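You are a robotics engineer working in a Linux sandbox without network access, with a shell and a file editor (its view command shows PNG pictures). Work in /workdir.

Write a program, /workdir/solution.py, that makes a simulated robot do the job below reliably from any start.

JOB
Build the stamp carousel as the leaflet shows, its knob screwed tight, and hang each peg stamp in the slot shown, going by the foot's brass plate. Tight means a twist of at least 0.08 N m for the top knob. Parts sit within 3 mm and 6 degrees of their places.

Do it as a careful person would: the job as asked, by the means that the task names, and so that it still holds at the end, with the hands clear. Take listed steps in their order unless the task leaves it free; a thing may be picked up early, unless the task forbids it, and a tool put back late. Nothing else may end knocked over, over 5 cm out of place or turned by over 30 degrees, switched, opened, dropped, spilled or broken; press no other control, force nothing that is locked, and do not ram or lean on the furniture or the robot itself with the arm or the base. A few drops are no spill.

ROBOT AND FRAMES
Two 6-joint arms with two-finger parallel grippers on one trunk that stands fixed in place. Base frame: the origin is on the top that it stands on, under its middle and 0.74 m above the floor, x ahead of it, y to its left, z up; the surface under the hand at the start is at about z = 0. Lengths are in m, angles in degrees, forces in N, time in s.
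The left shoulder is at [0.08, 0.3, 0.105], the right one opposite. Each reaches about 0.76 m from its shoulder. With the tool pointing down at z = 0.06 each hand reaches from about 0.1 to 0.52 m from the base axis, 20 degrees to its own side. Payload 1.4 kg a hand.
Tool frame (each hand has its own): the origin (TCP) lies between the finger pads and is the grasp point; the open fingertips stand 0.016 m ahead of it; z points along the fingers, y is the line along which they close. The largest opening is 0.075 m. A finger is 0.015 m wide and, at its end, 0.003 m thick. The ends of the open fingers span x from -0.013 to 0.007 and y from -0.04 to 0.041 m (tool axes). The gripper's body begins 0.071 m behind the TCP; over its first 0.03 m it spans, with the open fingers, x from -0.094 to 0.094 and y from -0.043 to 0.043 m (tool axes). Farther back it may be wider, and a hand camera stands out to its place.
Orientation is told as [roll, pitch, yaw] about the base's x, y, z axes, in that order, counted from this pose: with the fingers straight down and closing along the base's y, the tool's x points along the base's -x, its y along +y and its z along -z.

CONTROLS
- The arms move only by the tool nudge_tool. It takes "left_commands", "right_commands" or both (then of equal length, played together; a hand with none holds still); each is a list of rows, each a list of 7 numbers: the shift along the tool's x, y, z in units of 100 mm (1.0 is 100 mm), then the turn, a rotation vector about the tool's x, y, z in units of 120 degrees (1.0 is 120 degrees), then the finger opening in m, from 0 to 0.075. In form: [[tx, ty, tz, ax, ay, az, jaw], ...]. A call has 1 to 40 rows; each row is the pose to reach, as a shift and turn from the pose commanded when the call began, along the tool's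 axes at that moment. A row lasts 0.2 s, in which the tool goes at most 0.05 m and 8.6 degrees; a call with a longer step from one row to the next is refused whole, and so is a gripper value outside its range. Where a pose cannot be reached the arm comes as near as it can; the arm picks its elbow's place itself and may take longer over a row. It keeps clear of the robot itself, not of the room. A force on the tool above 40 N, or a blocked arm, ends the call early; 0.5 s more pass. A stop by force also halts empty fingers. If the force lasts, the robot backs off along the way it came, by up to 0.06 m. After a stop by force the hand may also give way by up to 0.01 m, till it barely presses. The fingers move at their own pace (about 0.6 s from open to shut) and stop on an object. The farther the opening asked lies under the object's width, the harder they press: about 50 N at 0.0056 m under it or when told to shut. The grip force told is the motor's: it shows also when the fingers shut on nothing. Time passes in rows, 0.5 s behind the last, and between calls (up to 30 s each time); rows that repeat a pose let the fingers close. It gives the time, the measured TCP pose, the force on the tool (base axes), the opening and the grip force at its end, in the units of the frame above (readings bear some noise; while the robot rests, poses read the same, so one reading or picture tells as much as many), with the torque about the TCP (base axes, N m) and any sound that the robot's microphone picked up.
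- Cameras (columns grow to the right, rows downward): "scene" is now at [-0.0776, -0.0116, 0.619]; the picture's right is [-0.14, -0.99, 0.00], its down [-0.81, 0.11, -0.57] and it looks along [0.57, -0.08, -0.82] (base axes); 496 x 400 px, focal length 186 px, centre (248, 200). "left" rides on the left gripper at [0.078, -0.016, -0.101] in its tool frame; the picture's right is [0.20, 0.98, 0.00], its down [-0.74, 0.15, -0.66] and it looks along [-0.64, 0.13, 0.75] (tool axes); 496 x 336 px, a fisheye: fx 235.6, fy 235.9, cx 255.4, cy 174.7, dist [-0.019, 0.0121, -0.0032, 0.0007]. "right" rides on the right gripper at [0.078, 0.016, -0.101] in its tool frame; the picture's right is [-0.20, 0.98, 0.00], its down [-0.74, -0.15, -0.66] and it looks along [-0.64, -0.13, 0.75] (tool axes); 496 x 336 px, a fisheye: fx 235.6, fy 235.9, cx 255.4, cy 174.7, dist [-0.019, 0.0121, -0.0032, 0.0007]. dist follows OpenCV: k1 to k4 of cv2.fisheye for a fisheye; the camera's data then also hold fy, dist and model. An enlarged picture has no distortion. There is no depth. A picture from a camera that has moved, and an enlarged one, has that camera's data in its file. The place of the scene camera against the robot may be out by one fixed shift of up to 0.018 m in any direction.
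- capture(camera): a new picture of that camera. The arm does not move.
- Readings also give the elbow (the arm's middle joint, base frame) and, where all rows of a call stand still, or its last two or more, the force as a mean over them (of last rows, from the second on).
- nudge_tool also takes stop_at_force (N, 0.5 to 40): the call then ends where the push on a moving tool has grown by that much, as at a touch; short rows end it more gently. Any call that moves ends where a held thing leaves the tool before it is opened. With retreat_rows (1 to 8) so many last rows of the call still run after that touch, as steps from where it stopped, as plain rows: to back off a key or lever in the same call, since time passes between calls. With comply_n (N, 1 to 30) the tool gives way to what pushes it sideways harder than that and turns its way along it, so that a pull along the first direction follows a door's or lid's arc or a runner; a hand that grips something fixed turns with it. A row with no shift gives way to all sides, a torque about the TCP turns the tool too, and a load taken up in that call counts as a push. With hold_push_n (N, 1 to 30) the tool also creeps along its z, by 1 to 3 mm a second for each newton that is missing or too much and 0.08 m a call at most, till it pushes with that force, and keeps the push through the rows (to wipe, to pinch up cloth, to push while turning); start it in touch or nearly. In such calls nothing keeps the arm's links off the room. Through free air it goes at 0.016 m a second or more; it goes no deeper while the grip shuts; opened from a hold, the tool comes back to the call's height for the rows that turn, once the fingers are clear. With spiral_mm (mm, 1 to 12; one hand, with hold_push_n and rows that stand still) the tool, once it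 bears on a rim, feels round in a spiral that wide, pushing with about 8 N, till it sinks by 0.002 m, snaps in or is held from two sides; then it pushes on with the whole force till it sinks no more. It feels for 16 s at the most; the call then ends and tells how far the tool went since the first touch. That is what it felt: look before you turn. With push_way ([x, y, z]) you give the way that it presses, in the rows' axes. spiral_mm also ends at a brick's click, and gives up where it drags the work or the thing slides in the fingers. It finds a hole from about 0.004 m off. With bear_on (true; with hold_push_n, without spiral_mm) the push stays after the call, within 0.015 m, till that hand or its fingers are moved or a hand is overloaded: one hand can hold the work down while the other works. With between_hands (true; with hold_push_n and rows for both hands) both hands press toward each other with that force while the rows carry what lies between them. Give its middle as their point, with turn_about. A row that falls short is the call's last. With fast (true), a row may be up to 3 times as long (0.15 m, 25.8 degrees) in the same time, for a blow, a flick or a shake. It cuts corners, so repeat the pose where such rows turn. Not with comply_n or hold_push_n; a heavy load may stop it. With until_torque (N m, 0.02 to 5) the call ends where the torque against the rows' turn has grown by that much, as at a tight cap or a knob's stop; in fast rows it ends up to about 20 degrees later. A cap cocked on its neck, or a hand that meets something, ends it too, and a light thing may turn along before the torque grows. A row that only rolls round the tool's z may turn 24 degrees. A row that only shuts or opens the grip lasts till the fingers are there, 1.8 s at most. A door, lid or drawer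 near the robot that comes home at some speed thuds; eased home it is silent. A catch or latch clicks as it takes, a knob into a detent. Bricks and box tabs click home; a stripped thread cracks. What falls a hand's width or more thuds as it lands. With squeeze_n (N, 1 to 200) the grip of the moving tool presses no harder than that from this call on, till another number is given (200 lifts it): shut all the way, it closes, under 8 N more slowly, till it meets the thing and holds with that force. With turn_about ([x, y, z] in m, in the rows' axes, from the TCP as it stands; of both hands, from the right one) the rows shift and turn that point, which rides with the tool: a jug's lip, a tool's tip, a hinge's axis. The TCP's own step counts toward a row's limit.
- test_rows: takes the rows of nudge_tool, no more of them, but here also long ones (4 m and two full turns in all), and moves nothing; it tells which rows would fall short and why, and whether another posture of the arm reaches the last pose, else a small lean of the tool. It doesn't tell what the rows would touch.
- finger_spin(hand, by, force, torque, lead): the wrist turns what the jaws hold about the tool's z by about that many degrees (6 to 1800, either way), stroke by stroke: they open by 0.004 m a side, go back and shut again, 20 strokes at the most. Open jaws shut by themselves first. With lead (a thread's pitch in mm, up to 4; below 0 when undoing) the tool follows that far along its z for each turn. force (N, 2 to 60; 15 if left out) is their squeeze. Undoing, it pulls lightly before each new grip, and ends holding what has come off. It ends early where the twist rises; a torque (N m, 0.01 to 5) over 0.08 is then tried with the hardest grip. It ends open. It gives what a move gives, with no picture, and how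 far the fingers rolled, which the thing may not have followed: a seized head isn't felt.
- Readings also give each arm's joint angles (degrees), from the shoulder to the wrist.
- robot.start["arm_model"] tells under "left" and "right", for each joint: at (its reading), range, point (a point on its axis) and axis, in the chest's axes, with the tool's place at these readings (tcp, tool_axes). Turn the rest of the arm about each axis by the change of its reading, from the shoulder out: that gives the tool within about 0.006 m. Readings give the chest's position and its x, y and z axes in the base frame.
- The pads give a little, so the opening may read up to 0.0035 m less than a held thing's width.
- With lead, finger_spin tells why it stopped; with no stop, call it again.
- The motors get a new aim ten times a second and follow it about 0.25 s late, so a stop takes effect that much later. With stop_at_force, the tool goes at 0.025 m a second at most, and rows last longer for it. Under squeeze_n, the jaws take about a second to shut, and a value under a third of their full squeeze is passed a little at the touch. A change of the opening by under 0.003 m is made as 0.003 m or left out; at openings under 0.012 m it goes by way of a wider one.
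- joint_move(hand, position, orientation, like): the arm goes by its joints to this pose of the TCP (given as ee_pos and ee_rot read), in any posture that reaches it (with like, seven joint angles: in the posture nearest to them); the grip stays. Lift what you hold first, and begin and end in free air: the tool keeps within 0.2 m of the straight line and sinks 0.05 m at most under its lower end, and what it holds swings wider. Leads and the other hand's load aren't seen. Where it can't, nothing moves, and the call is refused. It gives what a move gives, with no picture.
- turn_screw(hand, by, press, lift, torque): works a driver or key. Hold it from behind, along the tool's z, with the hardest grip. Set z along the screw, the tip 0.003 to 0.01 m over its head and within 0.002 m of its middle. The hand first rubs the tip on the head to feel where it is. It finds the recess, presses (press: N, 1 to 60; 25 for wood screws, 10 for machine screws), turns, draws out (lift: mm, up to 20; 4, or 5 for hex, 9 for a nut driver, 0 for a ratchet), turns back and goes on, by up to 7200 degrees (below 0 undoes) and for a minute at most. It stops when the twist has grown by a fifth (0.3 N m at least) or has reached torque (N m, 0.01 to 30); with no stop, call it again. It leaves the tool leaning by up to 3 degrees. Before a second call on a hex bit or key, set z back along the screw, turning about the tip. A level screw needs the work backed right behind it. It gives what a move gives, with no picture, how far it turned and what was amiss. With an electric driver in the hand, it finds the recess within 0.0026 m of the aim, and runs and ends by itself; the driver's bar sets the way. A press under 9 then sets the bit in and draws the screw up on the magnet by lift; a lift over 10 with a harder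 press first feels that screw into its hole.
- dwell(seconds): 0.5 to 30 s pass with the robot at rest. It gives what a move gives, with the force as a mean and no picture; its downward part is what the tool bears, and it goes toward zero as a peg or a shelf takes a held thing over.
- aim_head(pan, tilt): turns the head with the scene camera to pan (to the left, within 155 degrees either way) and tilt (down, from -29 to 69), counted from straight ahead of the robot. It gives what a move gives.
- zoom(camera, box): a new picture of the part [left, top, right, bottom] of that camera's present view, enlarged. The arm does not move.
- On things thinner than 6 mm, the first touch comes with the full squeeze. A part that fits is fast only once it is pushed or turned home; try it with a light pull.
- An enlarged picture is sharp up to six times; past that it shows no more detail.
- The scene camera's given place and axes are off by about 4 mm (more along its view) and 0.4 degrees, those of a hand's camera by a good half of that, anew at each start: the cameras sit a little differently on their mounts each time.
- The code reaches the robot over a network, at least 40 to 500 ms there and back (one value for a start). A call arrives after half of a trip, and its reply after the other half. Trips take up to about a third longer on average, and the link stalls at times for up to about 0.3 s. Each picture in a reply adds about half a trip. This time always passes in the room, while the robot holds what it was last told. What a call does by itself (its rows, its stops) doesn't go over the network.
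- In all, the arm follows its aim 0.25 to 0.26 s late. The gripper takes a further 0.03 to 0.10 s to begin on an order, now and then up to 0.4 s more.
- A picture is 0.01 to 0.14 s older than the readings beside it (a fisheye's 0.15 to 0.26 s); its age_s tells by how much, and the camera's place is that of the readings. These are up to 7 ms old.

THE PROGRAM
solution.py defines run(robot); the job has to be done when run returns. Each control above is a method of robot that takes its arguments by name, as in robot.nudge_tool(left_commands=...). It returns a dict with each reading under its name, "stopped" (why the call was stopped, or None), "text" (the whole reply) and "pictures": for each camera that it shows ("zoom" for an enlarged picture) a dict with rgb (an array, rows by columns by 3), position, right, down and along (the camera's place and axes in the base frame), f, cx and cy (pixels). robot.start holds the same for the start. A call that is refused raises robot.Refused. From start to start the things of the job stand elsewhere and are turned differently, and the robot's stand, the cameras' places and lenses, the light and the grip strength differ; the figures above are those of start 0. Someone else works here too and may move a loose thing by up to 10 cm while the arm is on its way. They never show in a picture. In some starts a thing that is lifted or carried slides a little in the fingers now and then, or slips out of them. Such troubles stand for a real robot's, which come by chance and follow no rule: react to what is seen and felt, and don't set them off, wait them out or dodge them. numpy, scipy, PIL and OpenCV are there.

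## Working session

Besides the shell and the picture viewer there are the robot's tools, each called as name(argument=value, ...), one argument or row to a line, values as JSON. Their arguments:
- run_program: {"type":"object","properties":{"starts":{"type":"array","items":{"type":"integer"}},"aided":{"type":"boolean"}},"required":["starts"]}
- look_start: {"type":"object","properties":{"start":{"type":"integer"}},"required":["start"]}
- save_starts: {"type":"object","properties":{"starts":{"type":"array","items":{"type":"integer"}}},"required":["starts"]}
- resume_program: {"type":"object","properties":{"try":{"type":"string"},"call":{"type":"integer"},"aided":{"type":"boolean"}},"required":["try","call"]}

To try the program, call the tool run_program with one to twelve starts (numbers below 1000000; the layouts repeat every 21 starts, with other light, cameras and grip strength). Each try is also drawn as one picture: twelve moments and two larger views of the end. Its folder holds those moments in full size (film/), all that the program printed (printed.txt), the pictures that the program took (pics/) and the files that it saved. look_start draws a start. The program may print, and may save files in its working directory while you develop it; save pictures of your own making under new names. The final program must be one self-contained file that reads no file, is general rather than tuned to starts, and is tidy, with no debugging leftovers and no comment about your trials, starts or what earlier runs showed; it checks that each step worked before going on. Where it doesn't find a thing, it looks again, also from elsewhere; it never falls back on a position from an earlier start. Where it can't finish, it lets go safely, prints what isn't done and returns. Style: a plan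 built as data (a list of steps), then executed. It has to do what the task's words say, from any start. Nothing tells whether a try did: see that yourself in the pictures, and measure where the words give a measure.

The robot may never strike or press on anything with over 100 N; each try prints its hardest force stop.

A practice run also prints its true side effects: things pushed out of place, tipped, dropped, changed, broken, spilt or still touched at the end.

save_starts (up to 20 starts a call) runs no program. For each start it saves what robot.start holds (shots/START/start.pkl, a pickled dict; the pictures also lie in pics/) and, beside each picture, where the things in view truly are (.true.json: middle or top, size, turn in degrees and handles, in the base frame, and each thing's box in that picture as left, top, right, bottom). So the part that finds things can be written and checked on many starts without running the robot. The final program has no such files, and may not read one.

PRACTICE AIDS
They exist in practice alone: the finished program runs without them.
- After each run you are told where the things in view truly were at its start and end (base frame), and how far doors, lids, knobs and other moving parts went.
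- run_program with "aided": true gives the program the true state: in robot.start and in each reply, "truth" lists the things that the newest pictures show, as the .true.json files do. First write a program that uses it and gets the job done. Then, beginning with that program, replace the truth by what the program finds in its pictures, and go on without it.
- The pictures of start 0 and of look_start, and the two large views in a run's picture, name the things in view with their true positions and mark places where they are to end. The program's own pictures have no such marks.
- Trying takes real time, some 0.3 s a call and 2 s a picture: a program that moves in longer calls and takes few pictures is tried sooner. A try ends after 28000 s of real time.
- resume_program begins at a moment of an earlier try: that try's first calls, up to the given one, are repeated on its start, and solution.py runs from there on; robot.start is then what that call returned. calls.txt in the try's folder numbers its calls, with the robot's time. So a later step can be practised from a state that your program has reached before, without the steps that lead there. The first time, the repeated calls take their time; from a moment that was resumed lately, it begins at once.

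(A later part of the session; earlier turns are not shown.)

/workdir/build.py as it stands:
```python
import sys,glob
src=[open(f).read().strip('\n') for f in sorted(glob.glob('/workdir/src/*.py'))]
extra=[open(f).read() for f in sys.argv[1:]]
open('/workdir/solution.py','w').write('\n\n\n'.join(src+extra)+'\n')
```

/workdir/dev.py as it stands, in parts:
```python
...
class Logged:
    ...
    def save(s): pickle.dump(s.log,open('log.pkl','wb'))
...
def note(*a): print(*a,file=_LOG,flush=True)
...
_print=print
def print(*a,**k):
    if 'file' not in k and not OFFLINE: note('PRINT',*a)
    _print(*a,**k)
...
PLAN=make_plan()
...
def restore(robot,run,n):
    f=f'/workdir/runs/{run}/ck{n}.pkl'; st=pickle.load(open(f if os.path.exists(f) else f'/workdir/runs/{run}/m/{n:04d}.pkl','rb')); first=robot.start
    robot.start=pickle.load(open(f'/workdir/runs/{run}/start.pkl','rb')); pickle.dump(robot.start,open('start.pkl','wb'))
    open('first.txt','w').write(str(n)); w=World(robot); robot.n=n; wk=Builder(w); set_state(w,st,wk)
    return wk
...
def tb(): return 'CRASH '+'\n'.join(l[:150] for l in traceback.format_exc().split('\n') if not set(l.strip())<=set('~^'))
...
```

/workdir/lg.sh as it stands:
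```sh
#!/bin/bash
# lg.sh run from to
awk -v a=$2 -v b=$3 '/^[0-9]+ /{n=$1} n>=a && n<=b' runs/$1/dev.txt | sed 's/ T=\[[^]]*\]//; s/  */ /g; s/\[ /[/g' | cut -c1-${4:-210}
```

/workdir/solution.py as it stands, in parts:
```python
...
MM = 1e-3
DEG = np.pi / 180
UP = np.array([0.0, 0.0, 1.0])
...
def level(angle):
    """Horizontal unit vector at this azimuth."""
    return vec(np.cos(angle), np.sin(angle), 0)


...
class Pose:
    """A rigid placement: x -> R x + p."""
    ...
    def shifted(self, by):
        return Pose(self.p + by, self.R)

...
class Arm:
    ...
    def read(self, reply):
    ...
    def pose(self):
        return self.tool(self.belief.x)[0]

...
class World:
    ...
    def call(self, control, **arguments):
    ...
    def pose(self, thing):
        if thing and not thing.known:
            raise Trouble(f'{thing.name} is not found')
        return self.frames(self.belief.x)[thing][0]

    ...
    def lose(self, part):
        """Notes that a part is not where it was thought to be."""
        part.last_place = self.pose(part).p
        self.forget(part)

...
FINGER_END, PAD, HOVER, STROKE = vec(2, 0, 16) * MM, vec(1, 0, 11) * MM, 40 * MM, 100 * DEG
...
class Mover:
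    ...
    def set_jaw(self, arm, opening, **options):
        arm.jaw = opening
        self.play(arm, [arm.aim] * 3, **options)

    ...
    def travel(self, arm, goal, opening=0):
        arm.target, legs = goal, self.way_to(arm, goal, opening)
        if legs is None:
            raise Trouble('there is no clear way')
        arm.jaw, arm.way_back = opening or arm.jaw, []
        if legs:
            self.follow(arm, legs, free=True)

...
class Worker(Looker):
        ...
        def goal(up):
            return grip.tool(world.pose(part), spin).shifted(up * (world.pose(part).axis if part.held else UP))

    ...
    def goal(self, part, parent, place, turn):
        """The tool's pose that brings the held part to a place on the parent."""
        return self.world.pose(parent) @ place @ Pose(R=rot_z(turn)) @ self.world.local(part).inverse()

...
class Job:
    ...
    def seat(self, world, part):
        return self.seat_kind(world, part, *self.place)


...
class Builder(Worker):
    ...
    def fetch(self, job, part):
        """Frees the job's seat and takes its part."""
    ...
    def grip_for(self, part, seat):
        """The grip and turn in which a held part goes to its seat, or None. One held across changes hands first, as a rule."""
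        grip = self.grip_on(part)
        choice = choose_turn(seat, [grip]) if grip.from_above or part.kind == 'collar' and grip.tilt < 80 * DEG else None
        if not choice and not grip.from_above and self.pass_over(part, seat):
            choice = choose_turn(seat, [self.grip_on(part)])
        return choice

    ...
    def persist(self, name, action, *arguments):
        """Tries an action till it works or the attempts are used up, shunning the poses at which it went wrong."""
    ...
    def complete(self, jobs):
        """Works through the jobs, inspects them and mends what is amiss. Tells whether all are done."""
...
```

```bash
cd /workdir && cat src/m_work.py
```

```text
# ---------------------------------------------------------------- handling the parts

SQUEEZE = 25
SLOT_LIFT, THREAD_PITCH, KNOB_PRESSED = 6.5 * MM, 1 * MM, SPINDLE_TOP - 7.5 * MM
# The twist at which a stroke of the knob ends, well over the 0.08 N m that count as tight.
TWIST = 0.15
# Doubt (mm, degrees) of a part's place in the fingers, and of a stamp's in its slot.
HELD, HUNG = (0.9, 0.4, 0.9, 0.8, 1.5, 0.8), (1.2, 1.2, 0.3, 1.5, 1.5, 0)


class Worker(Looker):
    """Takes and fits the parts. Each way of fitting has a second half that tells how the part sits, as `peer` does."""

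    # -- taking and putting down

    def reach_round(self, part, grip, spin, opening):
        """Puts the open fingers round a part where it rests or is held out. Tells whether the part is there."""
        world, arm = self.world, grip.arm

        def goal(up):
            return grip.tool(world.pose(part), spin).shifted(up * (world.pose(part).axis if part.held else UP))

        height = 0.03 if part.mounted else grip.hover if part.loose else HOVER
        self.hover(arm, goal(height), opening)
        arm.way_back = [goal(height)]
        self.glide(arm, goal(height - 0.006), goal(0.016))
        seen = self.peer(arm, part, world.pose(part)(part.middle * UP), 0.075)
        if part.loose and not seen:
            world.lose(part)
        if not part.known or seen is False:
            return False
        self.glide(arm, goal(0), pace=0.008)
        self.settle(arm, goal(0), 1.2 * MM)
        if part.kind == 'collar' and part.loose and grip.from_above:
            self.glide(arm, goal(-3 * MM), pace=0.003)
        return True

    def shut_on(self, part, grip):
        self.set_jaw(grip.arm, 0.0, squeeze_n=SQUEEZE)
        if abs(grip.arm.opening - grip.width + 1 * MM) > 3 * MM:
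            if part.loose:
                self.world.lose(part)
            raise Trouble(f'{part.name} is not in the fingers')
        grip.arm.held_width = grip.arm.opening

    def grasp(self, part, grip, spin, opening):
        """Closes the fingers on a part, which centres it between them."""
        if not self.reach_round(part, grip, spin, opening):
            raise Trouble(f'{part.name} is not under the hand')
        self.shut_on(part, grip)
        held = grip.arm.pose.inverse() @ self.world.pose(part) @ Pose(grip.pivot * UP)
        centred = Pose(held.p * [1, 0, 1], turn_onto(held.axis, held.axis * ([0, 1, 0] if grip.by_ends else [1, 0, 1])) @ held.R)
        self.world.put(part, grip.arm, centred @ Pose(-grip.pivot * UP), HELD, grip.pivot)

    def take(self, part, pick):
        """Takes a part off the table."""
        arm = pick.grip.arm
        self.grasp(part, pick.grip, pick.spin, pick.grip.wide)
        lifts = [0.003 * UP, pick.way_out + 0.003 * UP] * int(pick.way_out.any()) + [pick.way_out + HOVER * UP]
        arm.way_back = [arm.pose.shifted(lifts[-1])]
        self.glide(arm, *[arm.pose.shifted(lift) for lift in lifts])

    def grip_on(self, part):
        """The grip in which a part is held."""
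        return Grip(part.parent, part, self.world.local(part).inverse(), part.parent.opening + 1 * MM)

    def grip_at(self, part, seat):
        """The easiest grip and turn for a part that is on its seat."""
        choice = choose_turn(seat, [grip_from_above(arm, part, tilt * DEG) for arm in self.arms for tilt in seat.tilts])
        if not choice:
            raise Trouble(f'{part.name} is out of reach')
        return choice

    def watch_hold(self, part, point, sure):
        """Measures how the part sits in the fingers, and what lies round the point. Unless `sure`, an unclear sight will do."""
        world, arm = self.world, part.parent
        world.unsettle(part, 0.6, 0.05, 0.6, 0.2, 1, 0.2)
        if part.keyed:
            world.measure(world.capture(arm.name))
        seen = self.peer(arm, part, point)
        if seen or seen is None and not sure:
            return True
        world.unsettle(part, 4, 0.3, 4, 1, 10, 1)
        world.measure(world.capture(arm.name))
        return bool(self.peer(arm, part, point))

    def check_hold(self, part, point, sure=True):
        if not self.watch_hold(part, point, sure):
            raise Trouble(f'{part.name} is not seen in the fingers')

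    def goal(self, part, parent, place, turn):
        """The tool's pose that brings the held part to a place on the parent."""
        return self.world.pose(parent) @ place @ Pose(R=rot_z(turn)) @ self.world.local(part).inverse()

    def let_go(self, grip, rise):
        """Opens the fingers and lifts the hand."""
        self.set_jaw(grip.arm, grip.ajar)
        grip.arm.way_back = [grip.arm.pose.shifted(rise * UP)]
        self.back_out(grip.arm)

    def nudge_foot(self, amount):
        """Notes that a touch may have moved the foot by so many millimetres and degrees."""
        self.world.unsettle(self.world.foot, amount, amount, 0, 0, 0, amount)

    def off_seat(self, part, seat):
        return norm(self.world.local(part)(part.pivot * UP) - seat.home(part.pivot * UP))

    def put_down(self, part, seat, grip, turn):
        """Sets a part on the table."""
        world, arm = self.world, grip.arm

        def goal(up):
            return self.goal(part, None, seat.home.shifted(up * UP), turn)

        self.travel(arm, goal(FLIGHT_FLOOR))
        self.look(arm)
        self.watch_hold(part, world.pose(part)(part.middle * UP), True)
        arm.way_back = [goal(FLIGHT_FLOOR)]
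        self.glide(arm, goal(0.01))
        self.glide(arm, goal(-2 * MM), pace=0.004)
        world.lay(part, seat.home @ Pose(R=rot_z(turn)), 2, 3)
        self.let_go(grip, grip.hover)
        self.look(arm)

    def let_down(self, part):
        """The last resort for a held part: it goes straight down to the table, as it is held, and is left there."""
        grip, balls = self.grip_on(part), self.bulk(part.parent)
        top = grip.arm.pose
        bottom = top.shifted(-(top(balls[:, :3])[:, 2] - balls[:, 3]).min() * UP)
        if min(Space(self.world).gaps(pose, balls)[1:].min() for pose in line(top, bottom)) < 0:
            raise Trouble(f'there is no room under {part.name}')
        self.glide(grip.arm, bottom, pace=0.006)
        self.world.lose(part)
        self.let_go(grip, HOVER)

    def pass_over(self, part, seat):
        """Passes a part that was picked up toppled to the other hand. Tells whether there was a way to."""
        world, held = self.world, self.grip_on(part)
        choice = OtherHand(world, part, seat).choose(held)
        if choice:
            pose, grip, spin = choice
            self.park(grip.arm)
            self.travel(held.arm, held.tool(pose, 0))
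            self.watch_hold(part, world.pose(part)(part.middle * UP), True)
            world.unsettle(part, 1.5, 1.5, 1.5, 1, 1, 1)
            self.grasp(part, grip, spin, grip.wide)
            world.unsettle(part, 1, 0, 1, 1, 2, 1)
            self.set_jaw(held.arm, held.ajar)
            self.back_out(grip.arm)
            self.park(held.arm)
        return bool(choice)

    def push_carousel(self, part):
        """Slides the carousel, with shut fingers, off a part that lies under its rim. Tells whether there was a way to."""
        world = self.world
        push = choose_push(world, part)
        if push:
            arm, tool, way = push
            beside, over = tool.shifted(-STAND_OFF * way), tool.shifted(HOVER * UP - STAND_OFF * way)
            self.hover(arm, over, 1 * MM)
            arm.way_back = [beside, over]
            self.glide(arm, beside)
            try:
                behind = self.glide(arm, tool.shifted(0.7 * PUSH * way), pace=0.003)
                self.glide(arm, tool.shifted((PUSH + min(behind, 0.015)) * way), pace=0.003)
            finally:
                world.foot.rest = world.foot.rest.shifted(max(0, way @ (arm.pose.p - tool.p)) * way)
                self.nudge_foot(4)
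            self.back_out(arm)
            self.survey()
        return bool(push)

    # -- the spindle

    def bring_to_spindle(self, part, turn):
        """Brings a part just over the spindle's top."""
        self.travel(part.parent, self.goal(part, self.world.foot, Pose((SPINDLE_TOP + 0.016) * UP), turn))
        self.look(part.parent)
        self.check_hold(part, self.world.pose(self.world.foot)((SPINDLE_TOP + 0.004) * UP))
        self.glide(part.parent, self.goal(part, self.world.foot, Pose((SPINDLE_TOP + 0.005) * UP), turn))

    def lower_on_spindle(self, part, turn, start, end, slack, pace):
        """Lines a part up with the spindle at one height and lowers it toward another, till it lags by less than `slack`."""
        world, arm = self.world, part.parent

        def goal(height):
            return self.goal(part, world.foot, Pose(height * UP), turn)

        for _ in range(4):
            arm.way_back = [goal(SPINDLE_TOP + 0.016)]
            self.nudge_foot(0.2)
            self.check_hold(part, world.pose(world.foot)((start + 0.004) * UP), sure=False)
            self.settle(arm, goal(start), vec(0.6, 0.6, 2) * MM)
            if self.glide(arm, goal(end), pace=pace) < slack:
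                return
            self.glide(arm, goal(start))
        raise Trouble(f'{part.name} does not go onto the spindle')

    def thread(self, part, seat, grip, turn):
        """Slides a collar, sleeve or wheel down the spindle."""
        world, arm, lowest = self.world, grip.arm, seat.lowest(grip)
        self.bring_to_spindle(part, turn)
        stages = np.maximum(SPINDLE_TOP + vec(5, -7, -22) * MM, lowest)
        for start, end in zip(stages, stages[1:]):
            self.lower_on_spindle(part, turn, start, end, 3 * MM, 0.004)
        bottom = self.goal(part, world.foot, Pose(lowest * UP), turn)
        if lowest < stages[-1] - 4 * MM and self.glide(arm, bottom, pace=0.008) > 6 * MM:
            raise Trouble(f'{part.name} sticks on the spindle')
        self.nudge_foot(0.6)
        world.put(part, world.foot, seat.home, (0.5, 0.5, 1, 0.5, 0.5, 3) if part.keyed else (0.3, 0.3, 1, 0.3, 0.3, 0))
        self.let_go(grip, max(0.02, SPINDLE_TOP + 0.03 - arm.pose.p[2]))

    def confirm_threaded(self, part, seat, arm):
        self.world.measure(self.world.capture(arm.name))
        seen = self.peer(arm, part, self.world.pose(part)(part.middle * UP))
        return seen and bool(self.world.local(part).p[2] < seat.height + 2.8 * MM)

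    # -- the slots

    def check_slot(self, part, seat, sure):
        self.world.unsettle(seat.parent, 0.1, 0.1, 0, 0.2, 0.2, 0.3)
        self.check_hold(part, self.world.pose(part)((seat.neck - 0.006) * UP), sure)

    def hang(self, part, seat, grip, turn):
        """Slides a stamp into its slot and lets it down on its head."""
        arm, mouth = grip.arm, seat.rim + 3 * MM

        def goal(out, up=SLOT_LIFT):
            return self.goal(part, seat.parent, seat.at(out, up), turn)

        self.travel(arm, goal(seat.entry, HOVER))
        self.look(arm)
        self.check_slot(part, seat, sure=True)
        arm.way_back = [goal(seat.entry, HOVER)]
        self.glide(arm, goal(seat.entry, HOVER - 0.006), goal(seat.entry), goal(mouth))
        for _ in range(4):
            arm.way_back = [goal(seat.entry), goal(seat.entry, HOVER)]
            self.check_slot(part, seat, sure=False)
            self.settle(arm, goal(mouth), vec(2, 0.55, 2.5) * MM, seat.axes)
            if self.glide(arm, goal(seat.rim - 8 * MM), pace=0.004) < 3 * MM:
                return self.lodge(part, seat, grip, turn)
            self.glide(arm, goal(mouth))
        raise Trouble(f'{part.name} does not go into its slot')

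    def lodge(self, part, seat, grip, turn):
        """Takes a stamp to the end of its slot, turns the wheel square to the foot with it, and leaves it hanging."""
        world, arm, wheel = self.world, grip.arm, seat.parent

        def goal(out, up=4.5 * MM):
            return self.goal(part, wheel, seat.at(out, up), turn)

        arm.way_back = [goal(seat.entry, SLOT_LIFT), goal(seat.entry, HOVER)]
        for beyond in vec(4.5, 8.5, 12.5) * MM:
            self.glide(arm, goal(-beyond), pace=0.004)
            end = (arm.pose.p - goal(0).p) @ seat.axes[:, 0]
            if end + beyond > 2.3 * MM:
                break
        if end > 6 * MM:
            raise Trouble(f'{part.name} sticks in its slot')
        wheel.rest = Pose(R=rot_z(-np.clip(azimuth(world.local(wheel).R[:, 0]), -4 * DEG, 4 * DEG))) @ wheel.rest
        self.glide(arm, goal(end, 0.3 * MM), pace=0.003)
        self.nudge_foot(0.4)
        world.unsettle(wheel, 0.2, 0.2, 0, 0.8, 0.8, 1.5)
        world.put(part, wheel, seat.home, HUNG, seat.neck)
        self.let_go(grip, HOVER)

    def confirm_hung(self, part, seat, arm):
        """Looks how the stamp hangs, and takes it to the slot's end if it hangs short of that."""
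        world = self.world
        sighting = world.zoom(arm.name, world.pose(part)(seat.neck * UP), 0.085)
        seen = world.measure(sighting).get(part.name)
        for out in vec(5, 10, 15) * MM:
            if not seen:
                with world.supposing():
                    world.put(part, seat.parent, seat.at(out, 0), HUNG, seat.neck)
                    tally, pose = world.fit_alone(sighting, part)
                if tally.likeness > 0.66 and tally.found > 15:
                    world.put(part, seat.parent, pose, HUNG, seat.neck)
                    seen = True
        if not seen or self.off_seat(part, seat) < 2 * MM:
            return seen
        grip, turn = self.grip_at(part, seat)
        self.grasp(part, grip, turn, grip.ajar)
        self.glide(grip.arm, grip.arm.pose.shifted(4 * MM * UP), pace=0.003)
        self.lodge(part, seat, grip, 0.0)
        return None

    # -- the knob

    def twist(self, grip, pose, turn, by, pace=0.012):
        """Turns the gripped knob clockwise. Tells whether the twist rose to its limit."""
        aims = self.aims_along(grip.arm, [grip.arc(pose, turn, turn - by)], pace)
        stopped = self.play(grip.arm, aims, until_torque=TWIST)
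        if stopped and 'torque' not in stopped:
            raise Trouble(stopped)
        return bool(stopped)

    def sunk(self, part, depth=2.3 * MM):
        """Whether the held knob has sunk this far over the stud's tip."""
        return part.held and self.world.pose(part).p[2] < SPINDLE_TOP - depth

    def sink_knob(self, part, turn):
        """Turns the knob to and fro under a light push, till a stroke forward leaves it well sunk."""
        world = self.world
        for aside in [0 * UP] + [2 * MM * level(angle) for angle in SPINS[::9]]:
            grip, axis = self.grip_on(part), world.pose(world.foot).shifted(KNOB_PRESSED * UP + aside)
            if aside.any():
                self.follow(grip.arm, [grip.arc(axis, turn - STROKE, turn)], pace=0.012)
            self.twist(grip, axis, turn, STROKE)
            self.nudge_foot(0.3)
            self.check_hold(part, world.pose(part).p, sure=False)
            if self.sunk(part):
                return
        raise Trouble('the knob does not sink onto the stud')

    def start_knob(self, part, seat, grip, turn):
        """Starts the knob on its thread. One that may have caught is let go in any case: it would lift the carousel."""
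        world = self.world
        self.bring_to_spindle(part, turn)
        self.lower_on_spindle(part, turn, SPINDLE_TOP + 4 * MM, KNOB_PRESSED, 7 * MM, 0.002)
        self.check_hold(part, world.pose(part).p, sure=False)
        if not self.sunk(part, 0.8 * MM) or norm((world.pose(part).p - world.pose(world.foot).p)[:2]) > 6 * MM:
            raise Trouble('the knob has missed the stud')
        grip.arm.way_back.insert(0, grip.arm.pose)
        try:
            self.sink_knob(part, turn)
        finally:
            if self.sunk(part):
                world.put(part, world.foot, Pose(world.pose(part).p[2] * UP), (0.2, 0.2, 1, 0, 0, 0))
                self.let_go(grip, 0.03)

    def tighten(self, part, seat, arm):
        """Screws the knob down stroke by stroke, till it is on its seat and a second, slow stroke meets the twist too."""
        world, stops, snug = self.world, 0, False
        grip, turn = self.grip_at(part, seat)
        if not self.reach_round(part, grip, turn, grip.wide):
            return False
        for count in range(45):
            self.shut_on(part, grip)
            push = 4 * MM if world.local(part).p[2] > SPINDLE_TOP - 4.2 * MM else 1 * MM
            stopped = self.twist(grip, world.pose(part).shifted(-push * UP), turn, *((20 * DEG, 0.003) if snug else (STROKE,)))
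            self.nudge_foot(1.5 if stopped else 0.3)
            if stopped and snug:
                self.let_go(grip, 0.03)
                return True
            self.set_jaw(grip.arm, grip.wide)
            self.follow(grip.arm, [grip.arc(world.pose(part), grip.spin_on(world.pose(part)), turn)])
            if not stopped and not snug:
                part.rest = part.rest.shifted(-THREAD_PITCH * STROKE / (2 * np.pi) * UP)
            if stopped or count % 3 == 2:
                world.unsettle(part, 0, 0, 0.7, 0, 0, 0)
                if self.peer(grip.arm, part, world.pose(part).p) is False:
                    return False
            snug, stops = stopped and self.off_seat(part, seat) < 2.7 * MM, stops + stopped
            if stops > 4:
                break
        raise Trouble('the knob does not come tight on its seat')
```

```bash
cd /workdir && cat > exp22.py <<'EOF'
RAD,ANG=72,200
def run(robot):
    robot=Logged(robot)
    try:
        k=restore(robot,'045_start114',323); w=k.world; job=PLAN[5][0]; part=w.parts['swheel']
        k.fetch(job,part); a=part.parent; w.bound_for={part:job.seat(w,part)}; job.part=part
        _,turn=k.grip_for(part,job.seat(w,part)); g=k.goal(part,w.foot,Pose(0.165*UP),turn).shifted(RAD*MM*level(ANG*DEG))
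        try:
            k.travel(a,g)
            w.lose(part); k.set_jaw(a,0.045); w.call('dwell',seconds=1.5); a.way_back=[a.pose.shifted(HOVER*UP)]
        except Trouble as t: note('natural',t)
        k.persist('recover',k.recover); k.complete(PLAN[5]); k.persist('clearing the hands',k.wind_up); print(job.done)
    except Exception: note(tb()); _print('CRASH')
    finally: robot.save()
EOF
python3 build.py dev.py exp22.py
```

```text
(no output)
```

resume_program(
  try="045_start114",
  call=323,
)

```text
start 114: the program ran to its end; ended at 3136 s after 660 calls; force stops 0; side effects: none; picture: runs/048_start114/film.png
truly, at the start (base frame, m): carousel foot middle [0.356, 0.018, 0.073], turned -83.0 degrees; brass collar middle [0.43, 0.275, 0.004], turned 162.0 degrees; spindle sleeve middle [0.487, 0.062, 0.018], turned -152.0 degrees; large slotted wheel middle [0.41, -0.208, 0.009], turned -87.0 degrees; spindle sleeve middle [0.424, 0.167, 0.018], turned -180.0 degrees; small slotted wheel middle [0.162, -0.046, 0.009], turned -95.0 degrees; brass collar middle [0.48, 0.174, 0.004], turned -178.0 degrees; large red peg stamp middle [0.212, 0.082, 0.027], turned -160.0 degrees; large orange peg stamp middle [0.372, 0.237, 0.027], turned 169.0 degrees; large yellow peg stamp middle [0.183, 0.301, 0.027], turned 166.0 degrees; large green peg stamp middle [0.373, 0.123, 0.027], turned -170.0 degrees; large teal peg stamp middle [0.26, 0.082, 0.027], turned -174.0 degrees; large blue peg stamp middle [0.233, 0.145, 0.027], turned -168.0 degrees; large purple peg stamp middle [0.29, 0.138, 0.027], turned 172.0 degrees; large pink peg stamp middle [0.263, 0.194, 0.027], turned 172.0 degrees; small white peg stamp middle [0.272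, -0.158, 0.024], turned -165.0 degrees
truly, at the end (base frame, m): carousel foot middle [0.356, 0.018, 0.073], turned -83.0 degrees; brass collar middle [0.43, 0.275, 0.004], turned 162.0 degrees; large slotted wheel middle [0.356, 0.018, 0.065], turned -83.0 degrees; spindle sleeve middle [0.356, 0.018, 0.092], turned 159.0 degrees; small slotted wheel middle [0.169, -0.069, 0.009], turned -3.0 degrees; large red peg stamp middle [0.299, -0.014, 0.053], turned 160.0 degrees; large orange peg stamp middle [0.339, -0.045, 0.053], turned 94.0 degrees; large yellow peg stamp middle [0.388, -0.038, 0.053], turned 86.0 degrees; large green peg stamp middle [0.421, 0.001, 0.053], turned -86.0 degrees; large teal peg stamp middle [0.415, 0.053, 0.053], turned -134.0 degrees; large blue peg stamp middle [0.372, 0.082, 0.053], turned 138.0 degrees; large purple peg stamp middle [0.323, 0.075, 0.053], turned 144.0 degrees; large pink peg stamp middle [0.293, 0.036, 0.053], turned -172.0 degrees; small white peg stamp middle [0.272, -0.158, 0.024], turned -165.0 degrees; small black peg stamp middle [0.167, -0.246, 0.024], turned -165.0 degrees; small grey peg stamp middle [0.292, -0.225, 0.024], turned 153.0 degrees
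the small wheel: swheel not found in its place
the small wheel: swheel is not under the hand
the small wheel: swheel is not under the hand
the small wheel: swheel not found in its place
the small wheel: swheel not found in its place
the small wheel: swheel not found in its place
the small wheel: a part is not found
the small wheel: swheel not found in its place
the small wheel: swheel not found in its place
the small wheel: swheel not found in its place
the small wheel: swheel is not under the hand
the small wheel: swheel is not under the hand
clearing the hands: swheel not found in its place
clearing the hands: swheel not found in its place
clearing the hands: swheel is not under the hand
clearing the hands: swheel not found in its place
clearing the hands: swheel not found in its place
clearing the hands: swheel is not under the hand
clearing the hands: swheel not found in its place
clearing the hands: swheel not found in its place
clearing the hands: swheel is not under the hand
clearing the hands: swheel not found in its place
clearing the hands: swheel not found in its place
clearing the hands: swheel is not under the hand
False
```

```bash
cd /workdir; ./lg.sh 048_start114 330 420 230
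```

```text
330 move left 3 t=501.4 at=[160.7 -41.6 23.8] miss=[0.4 0. 0.3 -0.1 -0.1 0. ] w=23.0 F=[0.6, 0.5, 0.1] 
331 move left 6 t=503.2 at=[160.3 -41.9 63.1] miss=[0.8 0.3 1.5 -0. 0. 0.1] w=23.0 F=[0.4, 0.2, -0.9] 
332 move left 10 t=505.8 at=[284.7 -2.4 189.6] miss=[0.4 0.6 0.5 -0. -0.2 -0.2] w=23.0 F=[0.5, -1.5, 0.5] 
333 move left 3 t=507.2 at=[284.8 -2.4 189.5] miss=[0.1 0.3 0.5 -0.1 -0.2 -0.1] w=44.9 F=[1.0, -0.2, 0.8] 
335 move left 7 t=511.2 at=[285.8 -2.6 228.9] miss=[-1. 0.2 0.5 0.2 0.1 -0.1] w=44.9 F=[-0.7, 0.6, -0.8] 
336 move left 17 t=515.2 at=[219.2 358.8 248.7] miss=[0.7 1.3 1.4 0. -0.1 0.2] w=44.9 F=[0.6, 1.3, -0.2] 
342 see scene zoom n=425 low=brown:0.00/29!
 rank brown 0.91@[168.6 -187.6 9.4][0. -1. -0.1]
find scene zoom swheel:0.38 brown:0.91@[168. -164.4 10.6][0. -1. -0.1]
find scene zoom swheel:0.29
343 move left 10 t=536.8 at=[241.4 218.4 190. ] miss=[-1.4 1.5 -0.1 0.4 -0.2 -0.2] w=74.9 F=[-0.6, 0.2, -0.7] 
344 see left full n=127 low= dtool=[-0. -0.5 1.2 -0.3 -0.1 -0.1]
find left swheel:0.28
345 move left 8 t=548.6 at=[389.5 181. 190. ] miss=[0.5 -0.6 -1. -0.2 0.1 -0.2] w=74.9 F=[-1.2, -0.3, -1.8] 
346 see left full n=143 low= dtool=[0.2 -0.4 0.9 -0.1 0. 0. ]
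find left swheel:0.25
347 move left 15 t=560.1 at=[358.8 90.6 210.4] miss=[1. -0.2 -1.4 0.2 -0.2 0.2] w=74.9 F=[-1.0, 0.6, -1.1] 
348 see left full n=105 low= dtool=[-0.4 -0.6 0.6 -0.1 -0. 0. ]
find left swheel:0.30
349 move left 8 t=569.0 at=[231.5 19.8 188.7] miss=[-1.1 0.7 0.9 -0.4 0.2 0.1] w=74.9 F=[0.2, -1.2, 0.3] 
350 see left full n=168 low= dtool=[-1.1 -1. -0.2 0.3 0.1 -0.2]
find left swheel:0.27
351 move left 13 t=581.0 at=[210.1 122.5 180.3] miss=[1. -1.5 -0.3 0. 0.3 -0.2] w=74.9 F=[-0.3, 0.2, -0.2] 
352 see left full n=127 low= dtool=[-0.2 -0.4 0. 0.2 -0.1 0. ]
find left swheel:0.30
353 move left 15 t=593.7 at=[221.6 359.7 251.5] miss=[-1.4 1. -1.4 0. -0.1 0.1] w=74.9 F=[-0.5, -0.1, -1.6] 
354 move right 10 t=596.3 at=[238.6 -219.7 190.9] miss=[1.4 -0.3 -0.8 -0.4 -0.1 -0.3] w=74.9 F=[-0.4, -0.4, -1.2] 
355 see right full n=80 low=foot:0.52/11 dtool=[0. 0.2 0.8 0.3 -0.2 -0. ]
find right swheel:0.26
356 move right 8 t=606.5 at=[390.5 -181. 189.4] miss=[-0.5 0.9 -0.1 -0.1 -0.3 0.1] w=74.9 F=[0.5, -1.0, 1.3] 
357 see right full n=92 low= dtool=[0.4 0.7 0.6 0.1 -0. -0. ]
 rank swheel 0.78@[355.1 15.8 148.9][0. 0. 1.]
find right swheel:0.78@[354.6 15.1 139.8][0. 0.1 1. ]
358 move right 15 t=618.6 at=[220.2 -359.5 250.7] miss=[-0.5 -1. -1.2 0.1 0.4 -0.2] w=74.9 F=[0.7, -0.6, 0.7] 
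END recover calls 24 real 121 cpu 79
CHECKPOINT 359 recover
===== swheel left tilt 28 spin 280 cost 1.5/0.0 at [354.6 15.1 139.8] out [0. 0. 0.]
360 move left 17 t=623.9 at=[349.1 19.7 215.5] miss=[1. -0.2 1.3 -0. -0.2 0.1] w=38.2 F=[-0.4, 0.6, -0.1] 
361 see left full n=64 low=swheel:0.24/70! dtool=[-0.7 -0.5 -0.2 0. 0.1 -0.2]
find left swheel:0.15
PRINT the small wheel: swheel not found in its place
362 move left 17 t=634.2 at=[222. 361. 249.8] miss=[-1.3 -0.5 0.4 -0.1 -0.1 0. ] w=38.2 F=[0.3, -0.6, 0.4] 
368 see scene zoom n=477 low=
find scene zoom swheel:0.29
369 move left 10 t=645.0 at=[238.5 220.7 190.4] miss=[1.4 -0.7 -0.4 0.3 -0.1 -0.1] w=74.9 F=[-0.4, -0.4, 0.8] 
370 see left full n=118 low= dtool=[0. -0.6 0.4 -0.2 -0.1 -0.2]
find left swheel:0.25
371 move left 8 t=656.1 at=[389. 181.2 188.6] miss=[1. -0.7 1. -0.1 0.1 -0.4] w=74.9 F=[-1.3, 0.5, -0.5] 
372 see left full n=139 low= dtool=[0.4 -0.3 0.8 -0.1 0. 0. ]
find left swheel:0.27
373 move left 15 t=667.0 at=[359.8 91. 210. ] miss=[-0.2 -0.8 -0.9 0.1 -0.1 0.4] w=74.9 F=[-0.5, 1.1, -0.1] 
374 see left full n=103 low= dtool=[-0.1 -0.6 0.7 -0.1 -0. 0.1]
find left swheel:0.26
375 move left 8 t=676.1 at=[231.1 21.1 188.5] miss=[-1.1 -0.5 1. -0.4 0.1 0.1] w=74.9 F=[-0.5, -1.0, 0.8] 
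376 see left full n=170 low= dtool=[-0.6 -0.3 -0.3 0.3 0. -0.1]
find left swheel:0.30
377 move left 13 t=688.8 at=[210.5 119.3 180.7] miss=[0.2 1.1 -0.6 0.1 0.1 -0.2] w=74.9 F=[0.4, -0.6, -0.3] 
378 see left full n=126 low= dtool=[-0.1 -0.1 -0.1 0.2 -0.1 0. ]
find left swheel:0.34
379 move left 15 t=700.4 at=[219.5 359.2 250.9] miss=[0.6 1. -0.8 -0.2 0.1 0.8] w=74.9 F=[1.6, -0.3, 0.6] 
380 move right 10 t=703.0 at=[239.3 -218.7 188.5] miss=[0.7 -1.3 1.6 -0.3 -0. -0.3] w=74.9 F=[-0.8, 0.0, 0.4] 
381 see right full n=79 low=foot:0.61/11 dtool=[-0.1 0. 0.7 0.3 -0.1 -0. ]
find right swheel:0.31
382 move right 8 t=712.3 at=[389.4 -179.3 189.8] miss=[0.6 -0.7 -0.3 0. -0.2 0.2] w=74.9 F=[-0.3, 0.3, 0.5] 
383 see right full n=90 low= dtool=[0.4 0.5 0.3 0. -0. -0. ]
 rank swheel 0.84@[353.4 16.8 146. ][-0.1 0.1 1. ] 0.49@[183.1 -146. 36.3][-0.5 0.5 0.7]
find right swheel:0.84@[354.8 17.2 136.5][-0.1 0.1 1. ]
384 move right 15 t=723.5 at=[219.8 -360.6 250.9] miss=[-0.1 0.1 -1.2 0.1 0.1 -0.2] w=74.9 F=[0.7, 0.2, 1.0] 
===== swheel right tilt 34 spin 200 cost 2.1/0.0 at [354.8 17.2 136.5] out [0. 0. 0.]
385 move right 17 t=727.8 at=[346.6 12. 211. ] miss=[2.1 0.6 1.7 0.1 -0.4 0. ] w=40.2 F=[-0.5, -0.7, -1.0] 
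386 see right full n=60 low=swheel:0.19/72! dtool=[-0.6 0. -0. -0.3 0.2 0.2]
387 move right 7 t=730.4 at=[349.4 12.7 174.3] miss=[-0.5 -0.1 1.1 0.3 -0.1 0.3] w=40.2 F=[1.0, 1.1, 0.3] 
388 see right zoom n=30 low=swheel:0.09/176! dtool=[0.2 -0.7 -0.9 -0. -0. -0. ]
PRINT the small wheel: swheel is not under the hand
389 move right 7 t=732.8 at=[349.3 12.5 213.5] miss=[-0.9 0.7 -0.4 -0.2 0.3 -0.1] w=40.2 F=[-0.7, -0.9, -0.8] 
390 move right 17 t=736.8 at=[221.6 -360.4 251.4] miss=[-1.4 0.9 -0.8 -0.1 0.2 0.5] w=40.2 F=[1.5, -0.2, 1.3] 
396 see scene zoom n=485 low=
find scene zoom swheel:0.31
397 move left 10 t=746.8 at=[239.4 219.2 189.9] miss=[0.6 0.8 0. 0.3 0.1 -0.3] w=74.9 F=[0.0, 0.5, 0.1] 
398 see left full n=131 low= dtool=[0.1 -0. 0.7 -0.2 -0. 0. ]
find left swheel:0.28
399 move left 8 t=758.0 at=[391.6 180.7 189.8] miss=[-1.7 -0.7 -0.5 -0.2 0.3 -0.2] w=74.9 F=[-1.2, -0.6, -0.7] 
400 see left full n=140 low= dtool=[0.3 -0.2 0.7 -0.1 0. 0. ]
find left swheel:0.28
401 move left 15 t=768.9 at=[359.6 90.2 207.5] miss=[0. -0.1 1.8 0.1 -0.3 0.2] w=74.9 F=[0.5, -1.1, 0.2] 
402 see left full n=110 low= dtool=[-0.3 -0.7 0.6 -0. -0. 0. ]
find left swheel:0.23
403 move left 8 t=777.6 at=[230.3 20.5 190. ] miss=[-0.1 0.1 -0.6 -0.1 -0.1 0. ] w=74.9 F=[0.3, -0.7, 0.5] 
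404 see left full n=171 low= dtool=[-0.8 -0.3 -0.1 0.3 0. -0.1]
find left swheel:0.31
405 move left 13 t=789.8 at=[210.7 120.9 180.1] miss=[0.1 -0.6 -0.2 0. 0.1 -0.3] w=74.9 F=[0.6, 1.0, -0.7] 
406 see left full n=127 low= dtool=[-0.1 -0.1 -0.2 0.2 -0.1 0. ]
find left swheel:0.28
407 move left 15 t=801.5 at=[220.4 360.1 250.3] miss=[-0.3 -0. -0.2 -0.2 0.2 0.5] w=74.9 F=[0.6, -0.7, 0.8] 
408 move right 10 t=804.1 at=[240.4 -219.4 190.3] miss=[-0.4 -0.6 -0.3 0.1 -0.2 -0.2] w=74.9 F=[-1.4, -0.3, -0.7] 
409 see right full n=76 low=foot:0.43/10 dtool=[-0.2 0.4 0.5 0.2 -0.1 0.1]
find right swheel:0.23
410 move right 8 t=813.5 at=[387.6 -183. 190. ] miss=[2.5 2.6 -0.4 -0.1 -0.1 0. ] w=74.9 F=[-0.9, -0.7, -0.4] 
411 see right full n=94 low= dtool=[0.4 0.3 0.5 0. -0. -0.1]
 rank swheel 0.86@[352.4 17.1 145.4][-0.1 0.1 1. ]
find right swheel:0.86@[352.8 18.8 136.4][-0. 0.1 1. ]
412 move right 15 t=825.0 at=[219.5 -360.1 250.9] miss=[0.1 -0.2 -1.3 0.1 0.4 -0.2] w=74.9 F=[0.1, -0.8, 0.0] 
===== swheel left tilt 28 spin 80 cost 2.5/0.4 at [352.8 18.8 136.4] out [0. 0. 0.]
413 move left 17 t=829.3 at=[349.3 26.4 212. ] miss=[1.5 -0.6 1. 0.4 -0.3 -0.4] w=40.2 F=[-0.8, -0.3, -0.5] 
414 see left full n=75 low=swheel:0.03/77! dtool=[-0.8 -0.4 0.1 0.2 0. -0.1]
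415 move left 7 t=831.9 at=[350.5 26.9 173.9] miss=[0.5 -0.9 1.5 -0. -0.2 -0.2] w=40.2 F=[0.3, -1.0, 0.6] 
416 see left zoom n=15 low=swheel:0.08/190! dtool=[0. 0. 0. 0. 0. 0.]
PRINT the small wheel: swheel is not under the hand
417 move left 7 t=834.2 at=[351.8 25.4 213.8] miss=[-0.8 0.5 -0.9 0.4 0.2 -0.2] w=40.2 F=[-0.7, 0.0, -1.5] 
418 move left 17 t=838.2 at=[221.5 359.6 251.1] miss=[-1.2 0.8 -1.3 -0.4 0.3 0.7] w=40.2 F=[0.2, -0.3, 0.6] 
```

View /workdir/runs/048_start114/film.png

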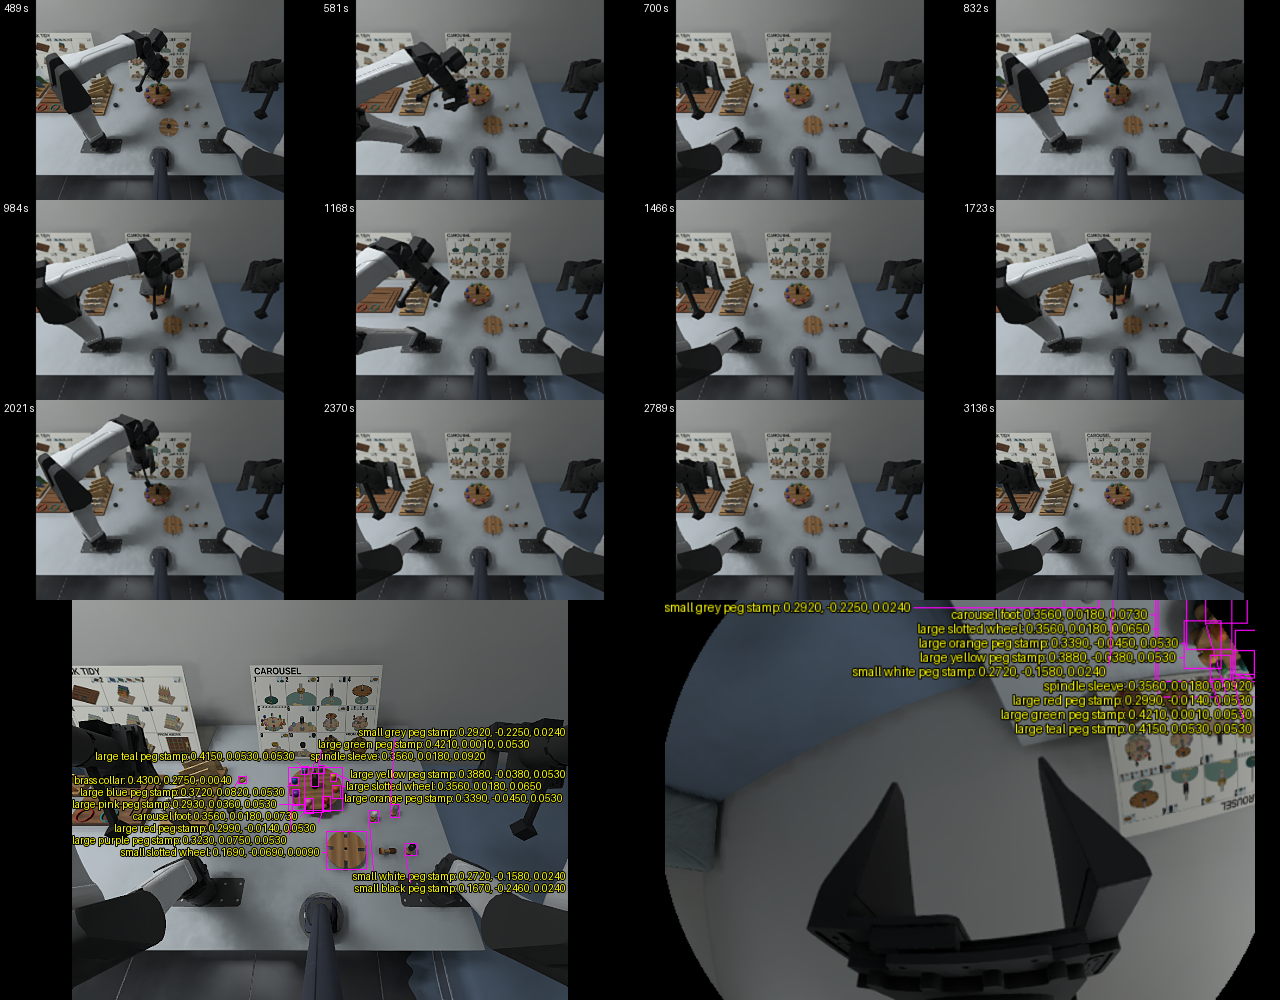

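```bash
cd /workdir && python3 build.py && rm -rf src_049 && cp -r src src_049 && awk 'length>130' solution.py | wc -l && grep -n "open(\|pickle\|import " solution.py && python3 -c "import ast;ast.parse(open('solution.py').read());print('ok')"
```

```text
0
7:from contextlib import contextmanager
8:from itertools import chain, product
10:import cv2
11:import numpy as np
12:from scipy.spatial import ConvexHull
13:from scipy.spatial.distance import cdist
14:from scipy.spatial.transform import Rotation
ok
```

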